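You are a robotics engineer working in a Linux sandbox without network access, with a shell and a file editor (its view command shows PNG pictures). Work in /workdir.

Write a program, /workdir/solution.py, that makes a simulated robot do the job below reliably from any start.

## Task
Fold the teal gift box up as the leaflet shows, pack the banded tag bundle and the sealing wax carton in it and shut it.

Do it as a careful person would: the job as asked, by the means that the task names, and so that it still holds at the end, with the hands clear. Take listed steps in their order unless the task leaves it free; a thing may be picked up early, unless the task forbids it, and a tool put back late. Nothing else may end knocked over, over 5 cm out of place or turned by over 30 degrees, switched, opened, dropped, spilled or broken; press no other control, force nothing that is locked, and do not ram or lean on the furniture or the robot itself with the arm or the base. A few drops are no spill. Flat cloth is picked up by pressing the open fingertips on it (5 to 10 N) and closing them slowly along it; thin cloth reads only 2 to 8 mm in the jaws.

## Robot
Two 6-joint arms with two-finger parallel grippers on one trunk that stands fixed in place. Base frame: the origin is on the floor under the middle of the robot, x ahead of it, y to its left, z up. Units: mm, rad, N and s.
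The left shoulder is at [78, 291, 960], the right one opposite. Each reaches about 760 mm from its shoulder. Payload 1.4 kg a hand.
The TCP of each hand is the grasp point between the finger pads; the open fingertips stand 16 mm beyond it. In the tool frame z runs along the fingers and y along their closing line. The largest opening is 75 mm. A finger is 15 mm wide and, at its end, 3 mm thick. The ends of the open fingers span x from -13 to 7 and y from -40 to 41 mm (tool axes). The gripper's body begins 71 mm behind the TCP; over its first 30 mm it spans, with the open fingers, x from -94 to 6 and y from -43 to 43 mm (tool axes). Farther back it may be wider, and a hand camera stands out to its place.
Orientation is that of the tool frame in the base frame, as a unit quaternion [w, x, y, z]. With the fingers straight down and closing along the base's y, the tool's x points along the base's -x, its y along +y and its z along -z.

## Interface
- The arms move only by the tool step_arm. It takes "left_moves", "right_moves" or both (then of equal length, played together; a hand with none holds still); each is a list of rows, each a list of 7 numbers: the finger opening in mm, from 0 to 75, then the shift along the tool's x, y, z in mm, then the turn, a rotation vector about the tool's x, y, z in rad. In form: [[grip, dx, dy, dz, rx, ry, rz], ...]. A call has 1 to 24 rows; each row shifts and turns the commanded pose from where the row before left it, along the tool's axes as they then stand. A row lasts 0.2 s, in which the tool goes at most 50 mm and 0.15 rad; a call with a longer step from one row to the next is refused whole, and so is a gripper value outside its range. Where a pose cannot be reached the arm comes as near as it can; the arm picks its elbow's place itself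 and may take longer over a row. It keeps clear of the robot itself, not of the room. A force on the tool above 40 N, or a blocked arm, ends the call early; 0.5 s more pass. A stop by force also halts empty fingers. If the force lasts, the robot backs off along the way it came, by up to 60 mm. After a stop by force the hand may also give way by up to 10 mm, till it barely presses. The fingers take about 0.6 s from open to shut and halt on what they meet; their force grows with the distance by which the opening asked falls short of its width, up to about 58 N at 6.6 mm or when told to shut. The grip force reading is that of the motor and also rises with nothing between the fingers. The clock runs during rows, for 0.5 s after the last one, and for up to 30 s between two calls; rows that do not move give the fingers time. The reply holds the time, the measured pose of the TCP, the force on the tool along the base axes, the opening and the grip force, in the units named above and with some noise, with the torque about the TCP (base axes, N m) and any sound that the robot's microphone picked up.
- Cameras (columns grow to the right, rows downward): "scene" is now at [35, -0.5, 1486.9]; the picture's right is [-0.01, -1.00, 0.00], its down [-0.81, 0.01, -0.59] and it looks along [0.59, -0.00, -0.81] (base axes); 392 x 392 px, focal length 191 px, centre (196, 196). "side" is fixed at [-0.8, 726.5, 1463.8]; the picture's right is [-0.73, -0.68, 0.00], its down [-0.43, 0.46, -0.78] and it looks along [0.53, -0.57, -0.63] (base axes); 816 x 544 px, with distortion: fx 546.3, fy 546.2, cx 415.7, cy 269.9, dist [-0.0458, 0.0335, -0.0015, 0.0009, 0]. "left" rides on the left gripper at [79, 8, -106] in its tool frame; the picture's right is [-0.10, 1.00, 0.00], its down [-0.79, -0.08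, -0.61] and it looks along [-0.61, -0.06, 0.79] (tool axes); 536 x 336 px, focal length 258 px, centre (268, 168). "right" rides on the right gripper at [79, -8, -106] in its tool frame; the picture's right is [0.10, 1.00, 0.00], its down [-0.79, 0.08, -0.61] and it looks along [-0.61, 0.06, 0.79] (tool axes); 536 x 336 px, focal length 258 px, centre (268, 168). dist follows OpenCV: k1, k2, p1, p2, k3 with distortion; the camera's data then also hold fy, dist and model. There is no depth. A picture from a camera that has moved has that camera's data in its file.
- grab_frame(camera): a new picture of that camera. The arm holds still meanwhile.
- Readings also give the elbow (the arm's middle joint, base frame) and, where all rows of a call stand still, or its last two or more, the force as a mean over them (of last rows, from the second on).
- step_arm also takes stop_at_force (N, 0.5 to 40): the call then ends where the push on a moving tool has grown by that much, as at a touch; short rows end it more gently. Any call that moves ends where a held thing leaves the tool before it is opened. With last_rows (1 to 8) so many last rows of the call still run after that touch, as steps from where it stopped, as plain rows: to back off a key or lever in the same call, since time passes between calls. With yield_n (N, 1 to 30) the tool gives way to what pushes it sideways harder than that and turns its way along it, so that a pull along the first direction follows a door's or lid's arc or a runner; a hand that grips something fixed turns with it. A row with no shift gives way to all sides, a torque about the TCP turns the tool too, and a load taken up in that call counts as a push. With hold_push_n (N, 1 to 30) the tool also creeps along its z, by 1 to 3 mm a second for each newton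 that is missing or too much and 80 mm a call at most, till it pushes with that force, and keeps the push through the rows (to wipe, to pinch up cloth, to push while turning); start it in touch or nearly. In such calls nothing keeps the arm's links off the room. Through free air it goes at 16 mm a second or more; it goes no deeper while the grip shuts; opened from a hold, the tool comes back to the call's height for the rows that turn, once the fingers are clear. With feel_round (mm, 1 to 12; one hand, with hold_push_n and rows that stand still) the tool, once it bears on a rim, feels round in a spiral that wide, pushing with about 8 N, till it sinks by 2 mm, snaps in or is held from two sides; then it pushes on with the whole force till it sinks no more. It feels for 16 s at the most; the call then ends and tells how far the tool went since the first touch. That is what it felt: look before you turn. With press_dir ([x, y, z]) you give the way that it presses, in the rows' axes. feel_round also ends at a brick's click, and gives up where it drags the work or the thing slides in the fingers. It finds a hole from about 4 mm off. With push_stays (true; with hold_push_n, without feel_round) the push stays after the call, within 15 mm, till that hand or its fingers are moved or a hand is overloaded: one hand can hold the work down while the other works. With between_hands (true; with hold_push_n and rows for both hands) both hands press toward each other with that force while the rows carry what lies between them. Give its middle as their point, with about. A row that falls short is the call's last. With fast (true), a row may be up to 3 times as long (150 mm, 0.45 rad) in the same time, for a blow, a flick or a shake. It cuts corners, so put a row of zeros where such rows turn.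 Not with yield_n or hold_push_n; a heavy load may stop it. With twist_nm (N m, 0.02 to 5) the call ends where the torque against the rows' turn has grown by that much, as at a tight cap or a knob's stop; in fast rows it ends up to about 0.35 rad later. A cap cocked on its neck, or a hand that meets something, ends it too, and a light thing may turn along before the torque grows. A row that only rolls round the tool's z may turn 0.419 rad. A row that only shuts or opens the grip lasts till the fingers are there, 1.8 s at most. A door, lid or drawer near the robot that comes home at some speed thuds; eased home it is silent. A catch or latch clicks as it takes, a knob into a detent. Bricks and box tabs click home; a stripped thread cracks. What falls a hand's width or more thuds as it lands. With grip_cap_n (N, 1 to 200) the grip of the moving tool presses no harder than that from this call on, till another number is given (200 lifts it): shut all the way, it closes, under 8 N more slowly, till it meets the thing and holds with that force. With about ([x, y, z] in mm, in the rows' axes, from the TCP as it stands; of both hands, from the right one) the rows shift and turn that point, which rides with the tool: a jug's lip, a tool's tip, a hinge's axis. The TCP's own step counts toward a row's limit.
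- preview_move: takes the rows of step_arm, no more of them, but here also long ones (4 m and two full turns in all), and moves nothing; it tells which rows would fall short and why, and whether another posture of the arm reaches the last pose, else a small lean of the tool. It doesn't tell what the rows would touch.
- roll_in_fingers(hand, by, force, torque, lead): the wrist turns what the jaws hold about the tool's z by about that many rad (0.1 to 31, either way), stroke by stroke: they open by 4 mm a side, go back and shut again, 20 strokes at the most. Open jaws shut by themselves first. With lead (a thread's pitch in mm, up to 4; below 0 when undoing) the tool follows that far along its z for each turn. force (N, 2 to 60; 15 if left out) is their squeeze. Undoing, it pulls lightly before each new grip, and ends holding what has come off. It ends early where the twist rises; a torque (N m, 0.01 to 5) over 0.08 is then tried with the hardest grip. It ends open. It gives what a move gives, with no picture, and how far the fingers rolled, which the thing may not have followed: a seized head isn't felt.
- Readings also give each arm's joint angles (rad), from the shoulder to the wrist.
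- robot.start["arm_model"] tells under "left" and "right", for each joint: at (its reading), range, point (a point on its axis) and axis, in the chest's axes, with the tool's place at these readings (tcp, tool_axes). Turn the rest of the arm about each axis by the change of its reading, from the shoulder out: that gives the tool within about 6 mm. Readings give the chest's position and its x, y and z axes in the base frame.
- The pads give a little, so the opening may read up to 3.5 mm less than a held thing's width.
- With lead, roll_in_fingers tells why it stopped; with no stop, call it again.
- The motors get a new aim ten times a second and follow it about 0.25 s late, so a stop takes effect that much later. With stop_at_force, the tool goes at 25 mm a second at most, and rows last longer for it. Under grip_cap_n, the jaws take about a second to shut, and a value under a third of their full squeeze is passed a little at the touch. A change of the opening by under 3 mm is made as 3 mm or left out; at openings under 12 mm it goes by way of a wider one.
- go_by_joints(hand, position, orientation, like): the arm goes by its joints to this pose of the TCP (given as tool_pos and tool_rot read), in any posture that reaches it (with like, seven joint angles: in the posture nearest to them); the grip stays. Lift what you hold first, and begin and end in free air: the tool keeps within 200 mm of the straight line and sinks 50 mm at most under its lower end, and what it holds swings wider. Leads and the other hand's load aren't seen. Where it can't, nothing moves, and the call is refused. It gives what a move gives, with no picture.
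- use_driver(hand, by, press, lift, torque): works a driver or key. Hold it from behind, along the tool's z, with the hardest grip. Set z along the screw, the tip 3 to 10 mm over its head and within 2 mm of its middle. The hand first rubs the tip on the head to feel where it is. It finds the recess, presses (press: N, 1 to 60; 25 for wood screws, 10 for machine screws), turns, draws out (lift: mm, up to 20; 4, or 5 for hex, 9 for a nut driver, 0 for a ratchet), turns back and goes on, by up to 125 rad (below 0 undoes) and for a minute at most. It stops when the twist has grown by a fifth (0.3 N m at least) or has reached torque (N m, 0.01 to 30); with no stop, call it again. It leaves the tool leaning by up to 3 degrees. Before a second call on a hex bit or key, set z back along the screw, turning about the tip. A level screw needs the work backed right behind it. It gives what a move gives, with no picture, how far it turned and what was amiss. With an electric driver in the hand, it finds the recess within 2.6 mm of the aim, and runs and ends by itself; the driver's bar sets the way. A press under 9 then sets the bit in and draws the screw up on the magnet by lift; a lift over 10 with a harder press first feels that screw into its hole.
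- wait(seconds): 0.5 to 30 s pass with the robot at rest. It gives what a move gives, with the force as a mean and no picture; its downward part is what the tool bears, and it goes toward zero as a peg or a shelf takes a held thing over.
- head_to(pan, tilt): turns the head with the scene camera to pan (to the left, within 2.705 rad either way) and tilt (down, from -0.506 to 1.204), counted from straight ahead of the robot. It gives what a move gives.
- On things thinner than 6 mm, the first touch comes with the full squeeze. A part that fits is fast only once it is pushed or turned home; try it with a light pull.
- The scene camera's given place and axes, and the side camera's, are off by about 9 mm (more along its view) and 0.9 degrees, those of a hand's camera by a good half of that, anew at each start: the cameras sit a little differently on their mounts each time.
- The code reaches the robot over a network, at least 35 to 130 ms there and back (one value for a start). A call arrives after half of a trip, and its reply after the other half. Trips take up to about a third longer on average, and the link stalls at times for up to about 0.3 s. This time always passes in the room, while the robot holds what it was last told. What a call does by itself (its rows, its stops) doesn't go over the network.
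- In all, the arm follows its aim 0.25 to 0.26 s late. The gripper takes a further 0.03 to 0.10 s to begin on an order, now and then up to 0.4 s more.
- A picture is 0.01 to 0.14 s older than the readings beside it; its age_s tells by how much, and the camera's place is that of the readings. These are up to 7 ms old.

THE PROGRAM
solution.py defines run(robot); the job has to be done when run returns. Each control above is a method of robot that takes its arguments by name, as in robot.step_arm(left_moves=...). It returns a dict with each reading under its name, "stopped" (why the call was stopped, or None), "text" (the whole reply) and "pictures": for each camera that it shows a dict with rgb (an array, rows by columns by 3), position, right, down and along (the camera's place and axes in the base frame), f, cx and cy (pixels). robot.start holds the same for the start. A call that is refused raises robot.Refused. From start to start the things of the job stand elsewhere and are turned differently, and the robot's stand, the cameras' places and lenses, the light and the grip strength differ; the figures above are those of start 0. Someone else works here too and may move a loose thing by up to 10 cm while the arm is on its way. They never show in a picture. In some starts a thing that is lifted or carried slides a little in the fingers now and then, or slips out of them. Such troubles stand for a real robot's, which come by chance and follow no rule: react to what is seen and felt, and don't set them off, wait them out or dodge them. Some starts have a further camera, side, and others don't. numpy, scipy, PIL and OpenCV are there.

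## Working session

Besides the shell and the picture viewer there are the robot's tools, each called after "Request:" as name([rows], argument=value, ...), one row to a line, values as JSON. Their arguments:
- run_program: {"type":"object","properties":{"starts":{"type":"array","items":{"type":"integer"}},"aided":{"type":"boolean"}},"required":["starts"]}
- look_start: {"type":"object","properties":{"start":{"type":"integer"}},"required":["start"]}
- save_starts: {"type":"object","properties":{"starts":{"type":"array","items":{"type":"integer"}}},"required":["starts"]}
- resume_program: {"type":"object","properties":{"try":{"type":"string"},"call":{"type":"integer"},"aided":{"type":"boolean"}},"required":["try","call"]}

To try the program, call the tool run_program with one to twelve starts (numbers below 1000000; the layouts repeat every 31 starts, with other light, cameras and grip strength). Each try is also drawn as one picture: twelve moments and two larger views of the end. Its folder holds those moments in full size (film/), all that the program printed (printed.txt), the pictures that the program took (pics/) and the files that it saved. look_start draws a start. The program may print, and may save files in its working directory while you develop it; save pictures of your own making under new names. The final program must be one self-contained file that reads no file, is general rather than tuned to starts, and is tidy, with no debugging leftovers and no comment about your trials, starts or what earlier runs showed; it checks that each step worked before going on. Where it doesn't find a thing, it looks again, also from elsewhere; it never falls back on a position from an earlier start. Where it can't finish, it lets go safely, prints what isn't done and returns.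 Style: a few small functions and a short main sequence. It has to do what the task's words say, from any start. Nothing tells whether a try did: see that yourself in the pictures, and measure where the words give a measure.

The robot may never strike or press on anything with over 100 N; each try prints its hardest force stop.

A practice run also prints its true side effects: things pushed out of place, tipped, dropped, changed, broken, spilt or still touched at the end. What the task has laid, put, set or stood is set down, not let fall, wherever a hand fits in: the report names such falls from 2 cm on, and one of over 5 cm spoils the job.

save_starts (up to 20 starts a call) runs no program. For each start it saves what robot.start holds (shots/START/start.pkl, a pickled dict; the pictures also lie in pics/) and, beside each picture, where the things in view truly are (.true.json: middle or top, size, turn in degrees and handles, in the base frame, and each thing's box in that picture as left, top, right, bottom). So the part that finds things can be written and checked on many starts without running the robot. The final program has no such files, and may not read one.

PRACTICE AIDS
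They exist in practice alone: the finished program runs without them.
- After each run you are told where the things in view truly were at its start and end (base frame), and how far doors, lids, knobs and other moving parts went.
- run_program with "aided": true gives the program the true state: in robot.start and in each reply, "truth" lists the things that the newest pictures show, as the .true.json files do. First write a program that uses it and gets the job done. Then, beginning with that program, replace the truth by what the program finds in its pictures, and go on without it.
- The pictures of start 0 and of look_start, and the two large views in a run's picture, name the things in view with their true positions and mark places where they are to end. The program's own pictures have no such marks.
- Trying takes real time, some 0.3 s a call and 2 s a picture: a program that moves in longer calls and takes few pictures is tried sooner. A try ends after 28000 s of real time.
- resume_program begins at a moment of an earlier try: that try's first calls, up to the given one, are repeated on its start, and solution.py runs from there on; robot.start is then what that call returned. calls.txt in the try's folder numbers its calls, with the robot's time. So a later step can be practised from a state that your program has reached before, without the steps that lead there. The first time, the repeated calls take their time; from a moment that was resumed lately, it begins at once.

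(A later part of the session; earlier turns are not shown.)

```bash
cd /workdir; cat dev/fs.py; python3 dev/fs.py runs/050_start* | cut -c1-200
```

```text
"""compact fold statistics"""
import sys,re
for d in sys.argv[1:]:
    print('#',d); line=''
    on=False
    for l in open(d+'/log.txt'):
        l=l.rstrip()
        if l.startswith('=='):
            on=l.startswith('== fold ')
            if line: print(line); line=''
            if on: print(l)
            continue
        if not on: continue
        if '> fold_move' in l:
            if line: print(line)
            line=' '+' '.join(l.split()[3:8])
        elif 'SHIFT' in l or '!' in l or 'BAD' in l or 'UNREACH' in l or 'TROUBLE' in l: line+=' {'+' '.join(l.split()[1:])[:60]+'}'
        elif 'land e' in l: line+=' L'+l[l.index(' e[')+2:].strip()
        elif 'grip e' in l: line+=' G'+l[l.index(' e[')+2:].strip()
        elif 'free e' in l: line+=(' O ' if 'more' in l else ' F ')+' '.join(l[l.index(' g')+1:].split()[1:])
    if line: print(line)
# runs/050_start0
== fold top
 al-15 pi0 fl1 le0 s0.11 L[-0 1 -2] g74/0 o0.48 G[-0 -2 -2] g72/14 F top=14 inner=3
 al-15 pi0 fl1 le0 s0.13 L[-0 1 -2] g74/0 o0.51 G[0 1 -3] g71/8 F top=25 box[489 206 -12]
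 al-15 pi0 fl1 le0 s0.13 L[0 1 -3] g74/0 o0.42 G[1 6 -3] g42/6   top=46 inner=14 F top=51 inner=7
 al0 pi0 fl1 le0 s0.13 L[1 2 -2] g75/0 O top=71
== fold near
 {96s SHIFT [493 203 -12] -> [523 323 -12]} {111s look l 27/151 BAD d[0 0 0] E[33 64 8] W inner:60/6 | bo} {111s SHIFT [501 274 -20] -> [523 323 -12]}
 al0 pi-10 fl0 le15 s0.08 L[-6 -2 -2] g74/0 o0.83 G[-6 -5 -4] g64/9 F near=13
 al35 pi0 fl0 le15 s0.09 L[-6 -1 -3] g74/0 o0.92 G[-4 -2 -3] g65/14 F near=21
 al35 pi0 fl0 le15 s0.10 L[-6 -0 -3] g74/0 o0.89 G[-4 -2 -3] g64/11 F near=26
 al35 pi0 fl0 le15 s0.09 L[-6 0 -3] g74/0 o0.81 G[-5 -1 -4] g65/9 F near=30 box[513 305 -22]
 al0 pi-10 fl0 le15 s0.09 L[-6 -2 -2] g74/0 o0.88 G[-4 -3 -4] g47/5   near=47 F near=48
 al0 pi-10 fl1 le0 s0.11 L[-3 -4 -4] g75/0 {stopped: stopped in row 4 (left hand): the force on the tool} O near=52 box[519 306 -22]
 al0 pi-10 fl1 le0 s0.11 L[-7 -11 -5] g75/0 O near=74 top=65
 al0 pi-20 fl1 le0 s0.10 L[-5 -11 -5] g75/0 O near=80
== fold far
 {227s SHIFT [523 309 -21] -> [463 309 -21]} G[-1 -7 -4] g2/35   near=85 box[515 308 -21]
 al0 pi0 fl0 le0 s0.12 L[2 -10 -3] g74/0 o1.01 G[1 -9 -3] g64/8 F 
 al0 pi0 fl0 le0 s0.13 L[1 -11 -3] g74/0 o0.96 G[1 -10 -3] g65/10 F 
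 al0 pi0 fl0 le0 s0.13 L[-1 -11 -2] g74/0 o0.96 G[0 -10 -3] g66/16 F 
 al0 pi0 fl0 le0 s0.13 L[0 -11 -2] g74/0 o0.98 G[1 -10 -3] g65/12 F far=11
 al0 pi0 fl0 le0 s0.13 L[1 -10 -2] g74/0 o0.96 G[1 -10 -3] g62/10 F far=24 box[438 315 -24]
 al0 pi0 fl0 le0 s0.13 L[2 -12 -3] g74/0 o0.96 G[1 -11 -3] g65/13 F far=37 box[426 322 -26] {351s SHIFT [431 322 -26] -> [461 322 -26]} G[-1 -4 -2] g2/35   near=86 box[421 324 -26]
 al0 pi0 fl0 le0 s0.12 L[1 -10 -3] g74/0 o1.00 G[-9 -10 -3] g44/4   far=64 F far=61
 al-35 pi0 fl0 le0 s0.12 L[0 -9 -3] g75/0 O far=78
== fold near
 {399s SHIFT [455 325 -26] -> [455 125 -8]} G[-1 -4 -2] g2/36   near=86 box[447 327 -26]
# runs/050_start12
== fold top
 al-15 pi0 fl1 le0 s0.12 L[1 0 -5] g74/0 o0.24 G[2 -1 -6] g69/15 F top=13 box[425 184 8]
 al-15 pi0 fl1 le0 s0.13 L[-0 1 -6] g74/0 o0.64 G[1 1 -6] g69/15   inner=2 F top=22 box[423 191 8]
 al0 pi0 fl1 le0 s0.13 L[-1 3 -5] g74/0 o0.87 G[0 1 -6] g70/9 F top=41 inner=4
 al0 pi0 fl1 le0 s0.14 L[-1 2 -5] g75/0 O top=52 box[423 203 8]
 al0 pi0 fl1 le0 s0.14 L[-2 1 -5] g75/0 O top=70
== fold far
 al0 pi0 fl1 le0 s0.13 L[-1 4 -4] g74/0 o0.93 G[-1 3 -5] g65/12 F 
 al0 pi0 fl1 le0 s0.13 L[-0 3 -4] g74/0 o0.94 G[-0 1 -5] g64/12 F 
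 al0 pi0 fl1 le0 s0.13 L[1 2 -4] g74/0 o0.96 G[0 1 -4] g63/15 F 
 al0 pi0 fl1 le0 s0.13 L[0 3 -4] g74/0 o0.98 G[-0 2 -5] g63/15 F 
 al0 pi0 fl1 le0 s0.13 L[1 3 -4] g74/0 o0.91 G[-0 2 -5] g64/15 F 
 al0 pi0 fl1 le0 s0.13 L[-0 3 -4] g74/0 o0.96 G[-0 1 -5] g64/16 F 
 al0 pi0 fl1 le0 s0.13 L[0 3 -4] g74/0 o0.88 G[-0 2 -4] g64/16 F far=14 box[419 206 8]
 al0 pi0 fl1 le0 s0.14 L[-2 4 -3] g74/0 o0.94 G[-2 2 -4] g68/13 F far=31 box[410 206 7]
 al0 pi0 fl1 le0 s0.14 L[-2 4 -3] g74/0 o0.94 G[-4 3 -4] g45/6   far=52 F top=66 far=59 box[405 207 7]
 al0 pi0 fl1 le0 s0.14 L[-2 1 -3] g75/0 {stopped: stopped in row 24 (left hand): the arm was blocked } O top=64 far=100 box[393 206 6]
== fold near
 {274s SHIFT [382 214 7] -> [412 294 -29]} G[-23 7 -13] g2/35   far=77 box[364 207 4]
 al0 pi0 fl0 le0 s0.13 L[-22 -8 -2] g75/0 o-0.17 G[-24 -8 -2] g54/3   box[390 285 -30] F 
 al-35 pi0 fl0 le0 s0.13 L[-21 -6 -1] g75/1 o-0.04 G[-21 -8 -2] g55/2   box[387 289 -29] F 
 al-35 pi0 fl0 le0 s0.13 L[-21 -7 -1] g75/1 o-0.14 G[-20 -6 -2] g50/1   box[380 293 -29] F near=18
 al-35 pi0 fl0 le0 s0.13 L[-21 -7 -1] g75/0 o-0.13 G[-19 -6 -2] g51/2   box[376 296 -28] F near=32
 al-35 pi0 fl0 le0 s0.13 L[-23 -6 -1] g75/0 o-0.14 G[-20 -5 -2] g42/19   box[372 298 -29] {stopped: stopped in row 12 (left hand): the held thing left } F near=111 nfe=-4 box[366 298 -29]
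 al0 pi0 fl0 le0 s0.14 L[7 2 -2] g74/0   near=44 box[392 290 -27] O near=77
== fold far
 al0 pi0 fl1 le0 s0.14 L[11 4 -3] g75/0 O 
 al0 pi0 fl1 le0 s0.14 L[9 6 -4] g74/0 O  {406s SHIFT [390 297 -26] -> [420 177 -8]} G[7 4 -11] g2/35   near=81 box[396 290 -26]
# runs/050_start14
== fold top
 {40s SHIFT [492 113 6] -> [432 273 6]} {54s look l 30/184 BAD d[0 0 0] E[-18 67 10] | box[436 226 -4} {54s SHIFT [423 231 -3] -> [432 273 6]}
 al0 pi0 fl1 le0 s0.14 L[-1 -2 -5] g74/0 o0.30 G[-1 -2 -5] g69/12 F inner=12 top=6
 al0 pi0 fl1 le0 s0.14 L[0 -3 -5] g74/0 o0.33 G[1 -1 -6] g70/8 F inner=32 top=8 box[440 263 -7]
 al0 pi0 fl1 le0 s0.14 L[0 0 -5] g75/0 O inner=58 box[442 280 -7]
== fold far
 al0 pi0 fl1 le0 s0.13 L[2 2 -6] g74/0 o0.87 G[1 4 -7] g65/12 F box[438 280 -7]
 al0 pi0 fl1 le0 s0.13 L[1 0 -6] g74/0 o0.81 G[1 1 -7] g65/12 F box[434 281 -7]
 al0 pi0 fl1 le0 s0.14 L[-2 0 -5] g74/0 o0.87 G[0 2 -7] g69/12 F 
 al0 pi0 fl1 le0 s0.14 L[0 2 -5] g74/0 o0.82 G[1 2 -6] g67/15 F far=20 box[428 282 -8]
 al0 pi0 fl1 le0 s0.14 L[1 1 -5] g74/0 o0.82 G[0 3 -6] g68/12 F far=37 box[423 282 -8] {188s SHIFT [409 287 -7] -> [439 287 -7]}
 al0 pi0 fl1 le0 s0.13 L[0 0 -5] g74/0 o0.80 G[-5 0 -6] g43/4   far=60 F box[448 284 -8]
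 al0 pi0 fl1 le0 s0.14 L[-1 2 -5] g75/0 {stopped: stopped in row 24 (left hand): the arm was blocked } O far=105 box[442 286 -8]
== fold near
 {226s SHIFT [420 292 -8] -> [450 372 -44]} G[-21 -1 -11] g2/34   far=77 box[417 293 -10]
 al-35 pi0 fl0 le0 s0.11 L[-20 -13 -5] g75/0 o-0.07 G[-20 -13 -5] g56/2   box[447 371 -44] F near=20
 al-35 pi0 fl0 le0 s0.13 L[-20 -12 -5] g75/0 o-0.07 G[-16 -11 -5] g53/1 F near=32
 al-35 pi0 fl0 le0 s0.13 L[-20 -12 -4] g75/0 o-0.07 G[-14 -11 -5] g47/9   box[443 375 -44] F near=52 {288s SHIFT [426 382 -43] -> [456 382 -43]} G[-15 -13 -12] g2/34   far=79 box[435 383 -45]
 al0 pi0 fl0 le0 s0.14 L[-19 -11 -4] g75/0 O near=61
 al0 pi0 fl0 le0 s0.14 L[-19 -11 -4] g75/0 O near=66
 al0 pi0 fl0 le0 s0.14 L[-19 -10 -4] g75/0 O near=68
 al0 pi0 fl0 le0 s0.14 L[-20 -10 -4] g75/0 O box[464 386 -45]
 al0 pi0 fl0 le0 s0.14 L[-20 -10 -4] g75/0 O 
 al0 pi0 fl0 le0 s0.14 L[-20 -11 -4] g75/0 O 
 al0 pi0 fl0 le0 s0.14 L[-19 -11 -4] g74/0 O near=70
== fold far
 al0 pi0 fl1 le0 s0.14 L[-8 -7 -6] g75/0   far=11 O far=35 {409s look l 31/79 BAD d[0 0 0] E[-16 7 1] W far:82/35 |}
 al0 pi0 fl1 le0 s0.14 L[-9 -14 -5] g74/0 o0.90  far=1 G[-6 -13 -7] g49/8 F far=22 box[454 398 -46]
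 al0 pi0 fl1 le0 s0.14 L[-9 -9 -5] g74/0 o0.87  far=0 G[-13 -9 -7] g59/6 F far=20
 al0 pi0 fl1 le0 s0.14 L[-10 -10 -5] g74/0 o0.90  far=0 G[-12 -11 -8] g60/8 F far=20 box[450 402 -47]
 al0 pi0 fl1 le0 s0.14 L[-10 -10 -5] g74/0 o0.89  far=0 G[-13 -11 -8] g60/8 F far=20
 al0 pi0 fl1 le0 s0.14 L[-11 -10 -4] g74/0 o0.87  far=0 box[449 406 -48] G[-15 -11 -7] g55/7 F far=20
 al0 pi0 fl1 le0 s0.14 L[-10 -10 -4] g74/0 o0.88  far=0 G[-12 -11 -7] g60/8 F far=20
 al0 pi0 fl1 le0 s0.14 L[-10 -11 -5] g74/0 o0.89  far=0 box[446 411 -49] G[-14 -11 -7] g56/7 F far=20
 al0 pi0 fl1 le0 s0.14 L[-10 -11 -5] g74/0 o0.90  far=0 G[-13 -12 -7] g56/9 F far=20 box[443 415 -50]
 al0 pi0 fl1 le0 s0.14 L[-9 -12 -5] g74/0 o0.91  far=0 G[-12 -12 -7] g60/7 F far=20
 al0 pi0 fl1 le0 s0.14 L[-10 -12 -5] g74/0 o0.90  far=0 G[-13 -12 -7] g59/6 F far=20
 al0 pi0 fl1 le0 s0.14 L[-9 -11 -4] g74/0 o0.89  far=0 G[-12 -12 -7] g59/7 F far=20 {564s TROUBLE the far crease does not stay folded}
# runs/050_start19
== fold top
 {40s SHIFT [482 164 39] -> [452 364 39]} {54s look l 23/162 BAD d[0 0 0] E[-15 74 -2] | box[464 317 41} {54s SHIFT [462 320 41] -> [452 364 39]}
 al-15 pi10 fl1 le0 s0.10 L[-2 -0 -5] g75/0 o0.13 G[-1 -0 -6] g66/10 F top=5 inner=9 box[451 355 40]
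 al0 pi10 fl1 le0 s0.11 L[-3 3 -5] g74/0 o0.89 G[-3 1 -6] g71/11 F inner=25
 al0 pi10 fl1 le0 s0.11 L[-2 -0 -6] g75/0 o0.35 G[-2 12 -5] g31/4   top=20 inner=56 F top=36 inner=28
== fold near
 al0 pi0 fl1 le8 s0.12 L[-3 1 -3] g74/0 o0.49 G[-4 2 -4] g65/14 F near=18
 al0 pi0 fl1 le8 s0.12 L[-6 1 -3] g74/0 o0.27 G[-4 3 -4] g64/14 F near=30
 al0 pi0 fl1 le8 s0.12 L[-5 2 -3] g75/0 o0.38 G[-3 0 -4] g33/6   near=58 F near=51
 al0 pi0 fl1 le0 s0.14 L[-3 -0 -3] g75/0 O near=75
 al0 pi0 fl1 le0 s0.14 L[-3 1 -3] g75/0 O near=81
== fold far
 al35 pi0 fl0 le0 s0.12 L[-2 -2 -3] g74/0 o0.91 G[-0 -4 -5] g69/13 F 
 al35 pi0 fl0 le0 s0.12 L[-1 -4 -4] g74/0 o0.94 G[-0 -5 -5] g67/15 F far=23 {210s SHIFT [445 358 40] -> [385 318 4]} G[-1 2 1] g2/32   near=86 box[447 352 40]
 al0 pi0 fl0 le0 s0.14 L[2 -2 -3] g74/0 o0.95 G[1 -4 -4] g66/9 F far=40
 al0 pi0 fl0 le0 s0.14 L[-0 -1 -3] g75/0 O far=67
 al0 pi0 fl0 le0 s0.14 L[-0 -1 -3] g75/0 {stopped: stopped in row 17 (left hand): the force on the too} O far=104 box[372 313 3]
== fold near
 {273s SHIFT [375 315 3] -> [435 195 -15]} G[-19 -0 1] g2/32   near=91 box[336 312 1] {307s SHIFT [403 208 -14] -> [435 195 -15]} G[-17 -8 -0] g2/32   near=89 box[385 209 -15] {316s SHIFT [398 206 -15
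# runs/050_start2
== fold top
 al-15 pi0 fl0 le0 s0.10 L[-4 -0 -2] g75/0 o0.88 G[-2 0 -3] g66/13 F top=2 inner=14 box[396 117 20]
 al0 pi10 fl0 le0 s0.11 L[-5 1 -3] g75/0 o0.89 G[-5 1 -4] g66/9 F inner=28 box[392 124 19]
 al-15 pi10 fl0 le0 s0.11 L[-4 1 -4] g74/0 o0.75 G[-3 17 -3] g24/10   top=16 inner=66 F top=31 inner=32 box[390 129 19]
== fold far
 al0 pi0 fl0 le0 s0.13 L[2 -2 -3] g75/0 o0.04 G[5 -3 -4] g64/14 F far=22 box[382 129 18]
 al0 pi0 fl0 le0 s0.14 L[2 -1 -3] g75/0 o0.27 G[-0 -3 -4] g65/14 F far=38 box[369 130 16]
 al0 pi0 fl0 le0 s0.14 L[2 -0 -3] g74/0 o0.51 G[-7 -1 -3] g35/4   far=69 F far=60
 al0 pi0 fl0 le0 s0.14 L[-1 -0 -3] g74/0 O far=77
 al0 pi0 fl0 le0 s0.14 L[-1 -1 -2] g75/0 O far=82
== fold near
 {165s SHIFT [370 135 17] -> [430 135 35]} G[0 2 -2] g2/32   far=86
 al0 pi0 fl1 le0 s0.14 L[-2 1 -3] g74/0 o0.30 G[-4 1 -3] g66/14 F near=24
 al0 pi0 fl1 le0 s0.14 L[-4 0 -3] g74/0 o0.27 G[-2 1 -4] g65/10 F near=44
 al0 pi0 fl1 le0 s0.14 L[-1 0 -3] g75/0 O near=76
 al0 pi0 fl1 le0 s0.14 L[-1 1 -3] g75/0 O near=82
== fold far
 {230s SHIFT [428 133 34] -> [398 133 -2]} G[2 1 1] g2/32   near=85
# runs/050_start23
== fold top
 {38s SHIFT [529 97 19] -> [529 297 19]} {53s look l 22/157 BAD d[0 0 0] E[14 69 14] | box[514 258 6]} {53s SHIFT [513 264 6] -> [529 297 19]}
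 al-15 pi10 fl1 le0 s0.10 L[-1 3 -5] g74/0 o0.58 G[-0 1 -6] g72/11 F inner=12 top=6
 al0 pi10 fl1 le0 s0.11 L[-2 5 -5] g74/0 o0.61 G[-1 4 -6] g74/11 F inner=35 top=8
 al0 pi10 fl1 le0 s0.11 L[-3 4 -5] g75/0 O inner=72
== fold near
 {107s SHIFT [521 281 3] -> [551 481 3]} {122s look l 6/151 BAD d[0 0 0] E[42 89 13] W top:14/9 | box[} {122s look l 26/151 BAD d[0 0 0] E[42 89 13] W top:14/9 |} {127s SHIFT [513 418 -10] -> [551 481
 al0 pi-20 fl0 le15 s0.06 L[-5 -3 -2] g74/0 o0.81 G[-6 -5 -3] g68/12 F near=15
 al0 pi-20 fl0 le15 s0.06 L[-8 -2 -2] g74/0 o0.75  near=12 G[-8 -5 -3] g68/11 F near=22
 al0 pi-20 fl0 le15 s0.06 L[-5 -3 -2] g74/0 o0.96 G[-6 -6 -3] g69/10   near=24 F near=30
 al0 pi-20 fl0 le15 s0.06 L[-5 0 -2] g74/0 o0.94 G[-13 -2 -3] g40/19   near=38 {stopped: stopped in row 6 (left hand): the held thing left t} F near=81
 al35 pi-30 fl0 le0 s0.06 L[-6 -6 -2] g74/0 O near=65
 al35 pi-30 fl0 le0 s0.06 L[-6 -5 -3] g75/0 O near=77
 al35 pi-30 fl0 le0 s0.04 L[-7 -5 -3] g75/0 {left -0.06 [-0.17 1.41 0.46 1.60 2.24 1.17]} O nbe=-2 nfe=-2 near=82 box[549 468 -14]
== fold far
 {238s SHIFT [550 467 -15] -> [490 347 -69]} G[-0 -1 -2] g2/34   near=86
 al-35 pi0 fl1 le0 s0.12 L[2 -1 -3] g75/0 o0.25 G[1 1 -4] g65/13 F far=23
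 al-35 pi0 fl1 le0 s0.13 L[0 -1 -4] g75/0 o0.31 G[-2 -0 -4] g66/15 F far=43
 al0 pi0 fl1 le0 s0.13 L[-2 1 -3] g75/0 O far=76
 al0 pi0 fl1 le0 s0.14 L[-1 0 -3] g75/0 O far=81
== fold near
 {307s SHIFT [490 345 -69] -> [490 185 -15]} G[3 -0 -2] g2/33   near=86
# runs/050_start27
== fold top
 {36s SHIFT [519 120 33] -> [489 320 33]} {50s look l 25/172 BAD d[0 0 0] E[5 74 10] | box[481 277 23]} {50s SHIFT [481 268 22] -> [489 320 33]}
 al-15 pi10 fl1 le0 s0.10 L[0 -1 -4] g75/0 o0.49 G[1 -1 -5] g68/8 F top=12 inner=2 box[484 318 21]
 al0 pi10 fl1 le0 s0.11 L[-1 0 -5] g74/0 o0.50 G[-0 -0 -5] g69/11 F top=22 box[482 324 20]
 al0 pi10 fl1 le0 s0.11 L[-1 0 -5] g75/0 o0.57 G[1 -8 -4] g46/15   inner=8 F inner=30 box[479 332 19]
 al-15 pi0 fl1 le0 s0.13 L[1 1 -4] g74/0 O top=44 inner=34
== fold near
 {116s SHIFT [479 320 18] -> [509 320 18]}
 al0 pi0 fl0 le15 s0.10 L[-5 5 -2] g74/0 o0.88 G[-4 6 -3] g64/10 F near=13
 al0 pi0 fl0 le15 s0.11 L[-6 5 -3] g74/0 o0.87 G[-5 7 -4] g65/15 F near=21
 al0 pi0 fl0 le15 s0.11 L[-6 6 -2] g74/0 o0.83 G[-4 7 -3] g65/10 F near=27
 al0 pi0 fl0 le15 s0.11 L[-6 4 -3] g74/0 o0.85 G[-7 6 -3] g44/7   near=33 box[511 337 21] {stopped: stopped in row 7 (left hand): the held thing left t} F near=89
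 al0 pi20 fl0 le0 s0.10 L[2 4 -5] g75/0   box[515 337 20] O near=77 top=41
 al0 pi20 fl0 le0 s0.03 L[1 5 -5] g75/0 {left -0.03 [-0.31 1.24 0.93 1.56 1.19 1.56]} O nfe=-4 near=82
== fold far
 {216s SHIFT [512 324 19] -> [422 244 1]} G[4 1 -4] g2/30   near=85
 al0 pi0 fl1 le0 s0.13 L[2 5 -4] g74/0 o0.86 G[3 5 -4] g65/9 F 
 al0 pi0 fl1 le0 s0.13 L[2 6 -3] g74/0 o0.96 G[3 6 -4] g65/14 F box[431 259 3]
 al0 pi0 fl1 le0 s0.13 L[4 4 -4] g74/0 o0.89 G[3 5 -4] g64/14 F far=20
 al0 pi0 fl1 le0 s0.13 L[0 6 -3] g74/0 o1.03 G[2 6 -3] g68/11 F far=38
 al0 pi0 fl1 le0 s0.14 L[3 5 -3] g74/0 o0.93 G[-9 6 -2] g36/4   far=72 F far=62
 al0 pi0 fl1 le0 s0.14 L[3 4 -2] g75/0 O far=77
== fold near
 {324s SHIFT [431 250 1] -> [431 90 1]} G[3 3 -6] g2/31   near=85
# runs/050_start5
== fold top
 al-15 pi20 fl0 le0 s0.07 L[-3 -0 -5] g75/0 o0.42 G[-5 -1 -6] g64/8 F top=2 inner=12 box[466 218 35]
 al-15 pi20 fl0 le0 s0.08 L[-2 1 -6] g75/0 o0.07 G[-5 -3 -7] g65/8   box[464 213 35] F inner=22 box[456 230 33]
 al0 pi20 fl1 le0 s0.07 L[-2 1 -6] g74/0 o0.65 G[-1 0 -7] g68/8 F top=5 inner=41
 al0 pi10 fl1 le0 s0.11 L[-1 2 -6] g74/0 O inner=76
== fold near
 al-35 pi0 fl1 le0 s0.12 L[-4 3 -3] g74/0 o0.55 G[-5 4 -3] g66/11 F near=23
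 al0 pi0 fl1 le8 s0.12 L[-4 1 -3] g74/0 o0.60 G[-3 2 -4] g68/10 F near=35 box[462 236 34]
 al0 pi0 fl1 le8 s0.12 L[-3 0 -4] g74/0 o0.68 G[-2 1 -5] g52/5   near=49 F near=55
 al0 pi0 fl1 le0 s0.14 L[-3 -0 -3] g75/0 O near=76
 al0 pi0 fl1 le0 s0.14 L[-2 1 -4] g75/0 O near=81
== fold far
 al35 pi0 fl0 le0 s0.12 L[-1 -0 -5] g74/0 o0.88 G[-1 -2 -6] g66/17 F 
 al35 pi0 fl0 le0 s0.12 L[-0 -2 -5] g74/0 o0.84 G[-0 -3 -5] g65/13 F 
 al35 pi0 fl0 le0 s0.12 L[1 -2 -5] g74/0 o0.69 G[-0 -3 -6] g65/9 F far=18 box[458 233 34]
 al35 pi0 fl0 le0 s0.12 L[1 -2 -5] g74/0 o0.65 G[-0 -3 -5] g65/12 {stopped: stopped in row 13 (left hand): the force on the too} F far=32 box[451 230 33]
 al0 pi0 fl0 le0 s0.13 L[-7 3 -5] g74/0 o0.87  far=29 box[446 226 32] G[-8 2 -6] g44/4   far=53 F far=59
 al0 pi0 fl0 le0 s0.14 L[-10 2 -5] g75/0   far=45 box[436 221 30] O far=76
== fold near
 {278s SHIFT [429 232 32] -> [429 152 -4]} G[-8 5 -1] g2/36   near=87 box[429 217 30]
# runs/050_start6
== fold top
 al15 pi0 fl1 le0 s0.13 L[0 -1 -3] g74/0 o0.58 G[1 -2 -3] g68/15 F top=3 inner=18 box[330 219 -9]
 al15 pi0 fl1 le0 s0.13 L[-1 -1 -3] g74/0 o0.57 G[-0 -1 -3] g70/12   inner=19 F inner=41
 al15 pi0 fl1 le0 s0.13 L[-0 0 -3] g75/0 O top=5 inner=75
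== fold far
 al0 pi0 fl1 le0 s0.14 L[0 2 -3] g74/0 o0.86 G[1 2 -4] g66/15 F 
 al0 pi0 fl1 le0 s0.14 L[1 1 -4] g74/0 o0.96 G[2 1 -4] g65/15 F 
 al0 pi0 fl1 le0 s0.14 L[-1 2 -3] g74/0 o0.86 G[1 2 -4] g67/8 F box[334 217 -9]
 al0 pi0 fl1 le0 s0.14 L[2 1 -3] g74/0 o0.89 G[2 1 -4] g64/16 F far=16
 al0 pi0 fl1 le0 s0.14 L[0 1 -3] g74/0 o0.88 G[1 1 -3] g68/11 F far=33 box[326 220 -9]
 al0 pi0 fl1 le0 s0.14 L[1 3 -3] g75/0 o0.84 G[1 4 -3] g43/5   far=47 F far=55 box[315 225 -9]
 al0 pi0 fl1 le0 s0.14 L[-1 3 -2] g75/0 O far=78
== fold near
 {194s SHIFT [305 226 -9] -> [395 266 -27]} G[-4 -1 -2] g2/34   far=83
 al0 pi0 fl0 le0 s0.14 L[-7 -1 -2] g74/0 o0.94 G[-6 -1 -3] g64/15 F near=9
 al0 pi0 fl0 le0 s0.14 L[-7 -2 -3] g74/0 o0.94 G[-6 -2 -3] g64/15   box[405 264 -27] F near=28 box[413 262 -27]
 al0 pi0 fl0 le0 s0.13 L[-7 -2 -3] g74/0 o0.86 G[-10 -1 -4] g44/9   near=33 {stopped: stopped in row 1 (left hand): the force on the tool} F box[421 259 -27]
 al0 pi0 fl0 le8 s0.12 L[-13 -3 -4] g75/1 o-0.05 {stopped: stopped in row 4 (left hand): the force on the tool} G[-5 -5 -0] g56/0   box[425 257 -26] F near=34
 al0 pi0 fl0 le8 s0.12 L[-11 0 -4] g75/0 o0.24 G[-10 1 -5] g45/7   near=44 box[429 257 -26] F near=50
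 al0 pi0 fl0 le0 s0.14 L[-8 2 -3] g75/0 O near=71
 al0 pi0 fl0 le0 s0.14 L[-7 1 -3] g74/0 O near=80
== fold far
 al0 pi0 fl1 le0 s0.14 L[-2 1 -4] g75/0 O far=82 {314s SHIFT [418 261 -25] -> [418 181 -7]} G[-1 2 -2] g2/34   near=85 box[424 260 -26]
# runs/050_start9
== fold top
 al-15 pi0 fl0 le0 s0.11 L[-2 -0 -3] g74/0 o0.91 G[-0 0 -4] g66/15 F 
 al0 pi0 fl0 le0 s0.13 L[-1 0 -3] g74/0 o0.92 G[0 1 -4] g66/15 F 
 al0 pi0 fl0 le0 s0.13 L[-1 1 -2] g74/0 o0.95 G[0 1 -4] g66/15 F inner=13 top=3 box[396 124 22]
 al-15 pi0 fl0 le0 s0.12 L[-1 2 -2] g74/0 o0.94 G[-0 2 -4] g68/9 F inner=30 top=5 box[392 135 22]
 al-15 pi0 fl0 le0 s0.12 L[-2 0 -3] g74/0 o0.92 G[-2 15 -2] g29/4   inner=63 top=16 F inner=32 top=34
== fold far
 al0 pi0 fl0 le0 s0.14 L[1 1 -4] g74/0 o0.51 G[2 1 -4] g65/12 F far=18
 al0 pi0 fl0 le0 s0.14 L[2 1 -3] g74/0 o0.22 G[1 0 -4] g66/15 F far=33 box[378 135 20]
 al0 pi0 fl0 le0 s0.14 L[2 1 -3] g74/0 o0.35 G[3 -1 -3] g45/6   far=42 F far=52 box[359 133 18]
 al0 pi0 fl0 le0 s0.14 L[-1 1 -2] g75/0 O far=74
 al0 pi0 fl0 le0 s0.14 L[-1 1 -2] g75/0 O far=81
== fold near
 {191s SHIFT [349 133 19] -> [379 133 19]} G[-2 1 -3] g2/53   far=84 box[355 131 18]
 al35 pi0 fl1 le0 s0.12 L[-3 2 -3] g74/0 o0.43 G[-4 2 -4] g65/8 F near=24
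 al35 pi0 fl1 le0 s0.12 L[-4 1 -4] g74/0 o0.35 G[-2 3 -4] g64/13 F near=41
 al0 pi0 fl1 le0 s0.14 L[-3 2 -3] g75/0 {stopped: stopped in row 4 (left hand): the force on the tool} O near=43 box[392 134 19]
 al0 pi0 fl1 le0 s0.14 L[-2 -2 -3] g75/0 O near=70
 al0 pi0 fl1 le0 s0.14 L[-1 -2 -3] g75/0 O near=80
== fold far
 {265s SHIFT [384 137 19] -> [384 97 1]} G[-0 0 -4] g2/33   near=84
```

```bash
cd /workdir; cat src/h_front.py; sed -n '/== raise_front/,$p' runs/050_start5/log.txt | cut -c1-150
```

```text
# ---------------------------------------------------------------- the front wall

FRONT = ('front', 'top', 'inner')
LOCKED = {'near': 90, 'far': 90, 'near front ear': 90, 'far front ear': 90, 'front': 90, 'top': 85, 'inner': 95}


def behind_front(at, angle, radius, force, inward=0, pace=12):
    """The lower of two leaning fingertips on the front wall's outer face."""
    push = (force * sin(angle) + inward * cos(angle), force * cos(angle) - inward * sin(angle))
    return at(-radius * cos(angle) - HALF * sin(angle), max(HALF + radius * sin(angle) - HALF * cos(angle), 2), 55, 75, -1, push, pace)


def front_move(rig, build, folds, holder):
    return Move(rig, RIGHT, lambda **option: build(across((0, -86.6), 90, **option), rig.belief.angles()), ('base', *FRONT), folds, holder,
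                along=((0, -12, 12), .0005), pitch=(range(-40, 41, 10), .002), flip=FLIPS)


def raise_aims(at, angles):
    """A fingertip wedges in under the front wall's top and swings the wall upright."""
    clear = min(apply(panel_frames(angles)['inner'], (0, -195, 0))[1] + 86.6 - 14, -73)
    swing = [behind_front(at, a, 44, (6.4 * np.clip(a - angles['front'] + 6, 0, .6 * a + 6) + 2.5 * max(a - 70, 0)) / 44, 3)
             for a in (14, 30, 48, 66, 82, 96)]
    return dict(above=[at(clear, 62, 55, 75, -1)],
                land=[at(clear, 14, 55, 75, -1, pace=25), at(-74, 9, 55, 75, -1), *still(at(-74, -1, 55, 75, -1, pace=5), 2), at(-74, 1, 55, 75, -1, (0, -4))],
                wedge=[at(-58, 1.5, 55, 75, -1, (2, -2), 10), at(-47, 2, 55, 75, -1, (4, -.5), 5)], swing=swing,
                free=[behind_front(at, 70, 44, 2, pace=25), behind_front(at, 48, 44, 0, pace=25), at(-58, 50, 55, 75, -1), at(-62, 66, 55, 75, -1)])


def roll_aims(at, angles):
    """The lower fingertip holds the front wall upright while the upper one turns the inner wall down over the ears."""
    rest = angles['front']
    force, first = (6.4 * (90 - rest) + 70) / 35, behind_front(at, rest, 35, 0)
    rolling = [at(-HALF, z, tilt, width, -1, (share * force + 2, -down), 14) for z, tilt, width, share, down in (
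        (35, 60, 58, 1, 0), (33, 46, 51, .9, 3), (32, 34, 46, .7, 9), (27, 28, 42, .6, 11), (22, 22, 37, .55, 11), (18, 18, 24, .45, 8), (17, 8, 15, .3, 4))]

    def pinched(tilt):
        return at(-HALF, 16, tilt, 9, -1, (2, -2), 20, 0)
    return dict(above=[first.eased(0, -36, 50)], near=[first.eased(0, -33, 23), first.eased(0, -6, 4)],
                push=[behind_front(at, rest + t * (90 - rest), 35, t * force) for t in (0, .33, .67, 1)] + still(behind_front(at, 90, 35, force + 3), 2),
                roll=rolling, pinch=[pinched(0)], wiggle=[pinched(7), pinched(-7), pinched(0)],
                free=[*[at(3, 17, 0, 44)] * 2, at(3, 76, 0, 44)])


def raise_move(rig):
    return front_move(rig, raise_aims, {'swing': {'front': 90}, 'free': {'front': 50}}, press_move(rig, LEFT, [(0, 20), (0, 50)], 20))


def roll_move(rig):
    folds = {'push': {**LOCKED, 'top': 12, 'inner': 55}, **dict.fromkeys(('roll', 'pinch', 'wiggle', 'free'), LOCKED)}
    return front_move(rig, roll_aims, folds, pinch_move(rig, LEFT, 20, ((0, 20, 40, 55), 0), True))


def click_move(rig):
    def build(flip, pitch, lean):
        aim = Aim((0, -83.3, 54 + 7.5 * abs(sin(pitch))), hand_axes(180 * flip, lean, 0, pitch), 36, push=(0, 0, -24), pace=8)
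        return dict(above=[aim.eased(0, 0, 28)], press=landing(aim) + still(aim, 4),
                    harder=still(aim.but(push=(0, 0, -31)), 4), free=[aim.eased(), aim.eased(0, 0, 28)])
    return Move(rig, LEFT, build, CREASES, flip=FLIPS, pitch=PITCHES, lean=(range(-20, 21, 10), .004))


def expect_all(rig, angles, spread):
    for name, angle in angles.items():
        rig.belief.expect(name, angle, spread)


def raise_front(rig):
    for _ in range(4):
        if rig.belief.angles()['front'] > 36:
            return
        move = raise_move(rig)
        move.begin()
        if move.do('above', 'land'):
            rig.touched(RIGHT, 0)
        move.do('wedge', brace=.7)
        move.insist('swing', 6, .7)
        move.aims['last'] *= 3
        move.do('last', 'free', brace=.7) or move.let_go()
        move.holder.let_go()
        expect_all(rig, {'near': 75, 'far': 75, 'near front ear': 74, 'far front ear': 74}, 5)
        rig.belief.expect('front', 42, 16)
        sight(rig, RIGHT, 6, 3)
    raise Trouble('the front wall does not come up')


def straighten(rig, side):
    """Nudges a side wall upright, as the rising front wall tips it outward."""
    move = max((pinch_move(rig, hand, 3, ((20, 0, 40), 0), True, [side]) for hand in HANDS), key=lambda one: one.fitness(rig.belief.place[None])[0])
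    move.begin()
    if move.take_hold():
        move.let_go()
        rig.belief.expect(SIDES[side], 80, 3)


def roll_over(rig):
    """Turns the inner wall down; tells whether it stays."""
    move, before = roll_move(rig), rig.belief.angles()
    move.choose()
    straighten(rig, -move.holder.option['side'])
    move.begin(choose=False)
    rolled = move.do('above', 'near', 'push', brace=.7, grip_cap_n=32) and move.do('roll', brace=.7)
    if rolled and rig.arms[RIGHT].width < 26:
        move.do('pinch', grip_cap_n=200)
        move.do('wiggle')
    rolled = rolled and 4 < rig.arms[RIGHT].width < 17
    if not rolled:
        move.aims['free'] = [aim.eased() for aim in (*move.aims['roll'][::-2], *move.aims['push'][3::-3], *move.aims['near'][::-1], *move.aims['above'])]
    move.let_go()
    move.holder.let_go()
    if rolled:
        expect_all(rig, LOCKED, 4)
    else:
        expect_all(rig, {'front': 52, 'top': 25, 'inner': 55, 'near front ear': 75, 'far front ear': 75}, 12)
    if not sight(rig, RIGHT, 7, 4):
        expect_all(rig, {name: before[name] for name in FRONT}, 25)
        rig.look('scene')
    return rig.belief.angles()['front'] > 78 and bent(rig, 'top') > 155


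def lock_front(rig):
    rig.heard = ''
    for _ in range(4):
        make_room(rig, [roll_move(rig)], enough=.02)
        if roll_over(rig):
            break
    else:
        raise Trouble('the inner wall does not stay down')
    for attempt in range(4):
        move = click_move(rig)
        move.begin()
        move.do('above', 'press', *['harder'] * (attempt > 0), 'free') or move.let_go()
        sight(rig, move.hand)
        if 'click' in rig.heard:
            return expect_all(rig, LOCKED, 1)
    raise Trouble("the inner wall's tabs do not click home")
== raise_front
  > front_move r al12 pi-30 fl0 s0.05 c0.07 pair0.04
  > press_move l sp1 ro-40 le35 to-35 s0.11 c0.02 pair0.00
247 459s look r 117/129 d[2 0 -0] E[-5 8 1] W top:16/3 inner:63/76 | 
249 465s   l above+down+hold e[-13 9 0] g0/45   
250 465s look r 120/132 d[0 -1 -0] E[-6 9 1] W top:15/3 inner:63/76 | 
251 468s   r above+land e[-4 -2 -2] g75/0   
252 469s   r wedge e[-5 -8 -0] g75/0  h[-1 -0 -0] 
253 470s   r last e[-5 -11 -5] g75/0 F3.7 h[-2 1 -1] front=5
254 471s   r last e[-5 -12 -5] g75/0 F6.7 h[-1 -1 0] front=16 top=4
255 472s   r last e[-6 17 23] g75/0 F9.9 h[-1 -2 1] near=75 nfe=84 front=73 far=71 ffe=83
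256 473s   r last e[-6 26 17] g75/0 F8.8 h[-1 -2 1] nfe=107 front=94 far=72 inner=67 ffe=107
257 474s   r last e[-6 16 14] g75/0 F8.2 h[-0 -2 1] nfe=113 ffe=109
258 475s   r last e[-6 8 12] g75/0 F7.7 h[-0 -2 0] near=74 nfe=121 front=97 top=7 ffe=117
259 476s   r last e[-6 8 12] g75/0 F7.0 h[-1 -1 0] 
260 477s   r last e[-6 8 12] g75/0 F6.4 h[-1 -1 0] near=71 nfe=118 inner=66
261 478s   r last e[-6 8 12] g75/0 F5.9 h[-1 -0 -0] 
262 481s   r last+free e[-6 -2 -8] g75/0  h[0 1 -0] nfe=75 front=55 top=5 ffe=75
264 483s look r 75/113 d[-5 0 -0] E[-3 10 2] W near:75/71 top:14/5 | 
264 483s MARK raise_front 
== lock_front
== roll_over
  > front_move r al0 pi-30 fl0 s0.05 c0.06 pair0.06
  > pinch_move l si1 al55 pi-20 fl0 s0.10 c0.04 pair0.00
== straighten
  > pinch_move l si-1 al40 pi0 fl1 s0.14 c0.00 pair0.14
268 490s look l 69/75 d[3 -1 1] E[-6 8 1] W top:14/5 | 
269 491s   l above+down e[-7 6 3] g40/0   
270 492s   l grip e[-8 7 3] g25/0   
271 494s MARK straighten near=81 nfe=81 front=52 box[413 133 35]
275 498s look r 71/89 d[3 -1 -0] E[-5 10 1] W near:71/81 nfe:74/81 top:10/5 | 
277 502s   l above+down e[-9 5 -3] g40/0   
278 503s   l grip e[-8 6 -5] g15/0   box[402 127 35]
281 506s look r 66/78 d[4 2 -0] E[-3 10 2] W near:71/81 nfe:74/80 top:10/5 far:73/77 | far=77 ffe=77 box[408 128 35]
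282 507s   l above+down e[-8 5 -3] g40/0   
283 509s   l grip e[-10 7 -4] g2/58   fbe=85 far=87 ffe=85 box[403 124 36]
284 511s   l hold e[-13 10 -8] g2/35   
   SURPRISE {'far': 39}
285 511s look r 56/64 d[1 2 -0] E[1 11 1] W near:71/81 nfe:74/80 top:10/5 far:38/88 ffe:75/85 | 
287 516s   r above+near+push e[-14 13 -1] g75/1  h[-1 -4 1] near=78 nfe=91 front=90 ffe=90 box[396 126 33]
289 521s   r roll e[-15 21 21] g30/28  h[-1 -2 1] near=81 top=8 inner=107 box[392 128 31]
   SURPRISE {'fbe': 6}
292 527s look r 75/103 d[-4 -6 -0] E[4 20 1] W near:71/81 nfe:75/81 fbe:9/85 top:35/4 far:41/77 inner:50/76 | nfe=81 front=54 top=4 far=77 inner=76 ff
292 527s MARK roll_over 
  > pinch_move l si-1 al0 pi0 fl1 s0.14 c0.00 pair0.00
293 537s SHIFT [405 144 36] -> [375 184 0] 
   SURPRISE {'far': 93}
296 540s look l 78/121 d[7 5 -1] E[2 13 1] W near:71/81 nfe:92/81 fbe:9/85 top:26/4 far:91/77 inner:56/76 ffe:68/78 | 
297 544s   l above+down e[-8 6 4] g40/0   
298 547s   l grip e[-8 8 1] g2/36   
299 548s   l hold e[-8 8 1] g2/36   
302 553s look l 84/119 d[11 -1 -1] E[-5 11 1] W nfe:86/81 fbe:8/85 top:25/4 far:83/77 inner:57/75 ffe:73/78 | box[365 170 0]
== roll_over
  > front_move r al12 pi-20 fl0 s0.07 c0.05 pair0.07
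  > pinch_move l si1 al55 pi-30 fl0 s0.06 c0.07 pair0.00
== straighten
  > pinch_move l si-1 al0 pi0 fl1 s0.14 c0.00 pair0.14
303 557s   l above+down e[-11 2 3] g40/0   
304 558s   l grip e[-11 2 2] g11/0   
305 560s MARK straighten front=52 box[360 169 0]
310 568s look r 108/129 d[-1 -1 -1] E[0 12 1] W nfe:86/81 fbe:8/85 top:25/4 far:82/76 inner:56/75 | 
312 574s   l above+down e[-10 -3 -3] g40/0   fbe=82
313 575s   l grip e[-9 -3 -5] g10/0   fbe=71 box[352 171 -1]
314 577s   l hold e[-16 -1 -8] g2/35   fbe=44 far=87 ffe=85
   SURPRISE {'far': 36}
315 577s look r 89/109 d[5 -1 0] E[3 12 2] W nfe:86/80 fbe:8/44 top:25/4 far:38/87 inner:56/75 ffe:74/85 | 
317 581s   r above+near+push e[-13 12 11] g75/0  h[-2 -4 1] near=78 nfe=91 front=91 fbe=58 ffe=91 box[346 180 -7]
319 586s   r roll e[-16 20 21] g32/31  h[-3 -1 0] near=81 fbe=62 top=8 inner=108
322 592s look r 82/109 d[6 -3 0] E[4 13 1] W nfe:75/80 fbe:8/68 top:35/4 far:40/77 inner:49/77 | nfe=80 front=54 fbe=68 top=4 far=77 inner=77 ffe=78 b
322 592s MARK roll_over 
== roll_over
  > front_move r al0 pi-10 fl0 s0.10 c0.02 pair0.05
  > pinch_move l si-1 al55 pi20 fl1 s0.04 c0.04 pair0.00
== straighten
  > pinch_move l si1 al40 pi0 fl0 s0.14 c0.00 pair0.14
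325 597s look l 19/37 d[5 2 -1] E[0 11 1] W nfe:75/80 fbe:8/68 top:33/4 far:40/77 inner:51/77 | 
326 600s   l above+down e[-9 -1 -2] g40/0   
327 601s   l grip e[-11 -0 -4] g25/0   
328 602s MARK straighten far=75 ffe=76 box[346 173 -2]
332 608s look r 102/129 d[5 0 0] E[-0 10 1] W nfe:75/80 fbe:8/68 top:29/4 far:40/75 inner:53/77 | 
334 614s   l above+down e[-12 -1 4] g40/0   
335 615s   l grip e[-10 -1 3] g9/0   box[351 173 -2]
336 616s   l hold e[-10 0 3] g2/36   near=92 nfe=88 front=52 box[346 173 -3]
337 616s look r 104/128 d[1 0 0] E[-1 10 2] W near:80/92 nfe:75/88 fbe:7/68 top:27/4 far:40/75 inner:54/77 ffe:81/76 | 
339 620s   r above+near+push e[6 10 13] g75/2  h[0 -2 0] nfe=92 front=91 far=73 inner=70 ffe=100 box[350 180 1]
341 626s   r roll e[3 14 38] g18/17  h[-1 -0 -0] nfe=115 top=7 far=76 inner=79 ffe=104
343 627s   r pinch e[6 15 42] g0/44   nfe=97 ffe=100 box[351 184 2]
345 630s   r wiggle e[6 15 42] g0/45   nfe=91 top=8 inner=81
348 636s look r 104/138 d[-0 -4 -0] E[-1 10 2] W nfe:75/80 fbe:7/68 top:25/5 far:39/77 inner:58/77 | near=81 nfe=80 front=49 top=5 inner=77 ffe=76 box
348 636s MARK roll_over 
  > pinch_move l si-1 al0 pi0 fl1 s0.08 c0.00 pair0.00
349 642s SHIFT [344 187 -0] -> [374 187 -0] 
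   SURPRISE {'far': 78}
352 645s look l 79/108 d[6 2 0] E[-6 8 1] W fbe:7/68 top:21/5 inner:60/77 | 
353 648s   l above+down e[-13 1 3] g40/0   
354 651s   l grip e[-11 0 3] g2/36   near=88 nfe=85 box[333 176 -2]
355 651s   l hold e[-11 1 3] g2/36   
358 655s look l 81/108 d[12 0 -0] E[-5 9 1] W fbe:7/69 top:21/5 inner:60/77 | near=81 nfe=80 box[363 178 -2]
== roll_over
  > front_move r al12 pi-20 fl0 s0.07 c0.05 pair0.07
  > pinch_move l si1 al55 pi-30 fl0 s0.08 c0.06 pair0.00
== straighten
  > pinch_move l si-1 al0 pi0 fl1 s0.14 c0.00 pair0.14
359 658s   l above+down e[-14 1 3] g40/0   
360 659s   l grip e[-12 0 3] g10/0   
361 660s   l hold e[-9 0 3] g2/35   near=92 nfe=88 box[357 177 -3]
362 661s MARK straighten near=81 nfe=80
367 670s look r 89/130 d[5 -0 1] E[-1 10 2] W top:24/5 inner:58/77 | 
369 677s   l above+down e[-10 -3 -4] g40/0   
370 678s   l grip e[-11 -4 -6] g10/0   box[347 178 -3]
371 680s   l hold e[-16 -2 -10] g2/36   fbe=53 far=87 ffe=85
   SURPRISE {'far': 36}
372 680s look r 79/120 d[6 -0 -0] E[2 10 1] W fbe:7/53 top:25/5 far:35/87 inner:57/76 ffe:75/85 | 
374 687s   r above+near+push e[-13 13 11] g75/1  h[-4 -4 1] near=78 nfe=91 front=91 fbe=67 ffe=95 box[341 189 -10]
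376 692s   r roll e[-16 22 23] g33/27  h[-4 -1 -0] near=81 fbe=68 inner=106 ffe=90
379 698s look r 79/114 d[-1 -3 0] E[8 12 2] W nfe:75/81 fbe:7/68 top:38/4 far:39/77 inner:48/76 ffe:82/78 | nfe=81 front=54 far=77 inner=76 ffe=78 box
379 698s MARK roll_over 
379 698s TROUBLE the inner wall does not stay down 
```

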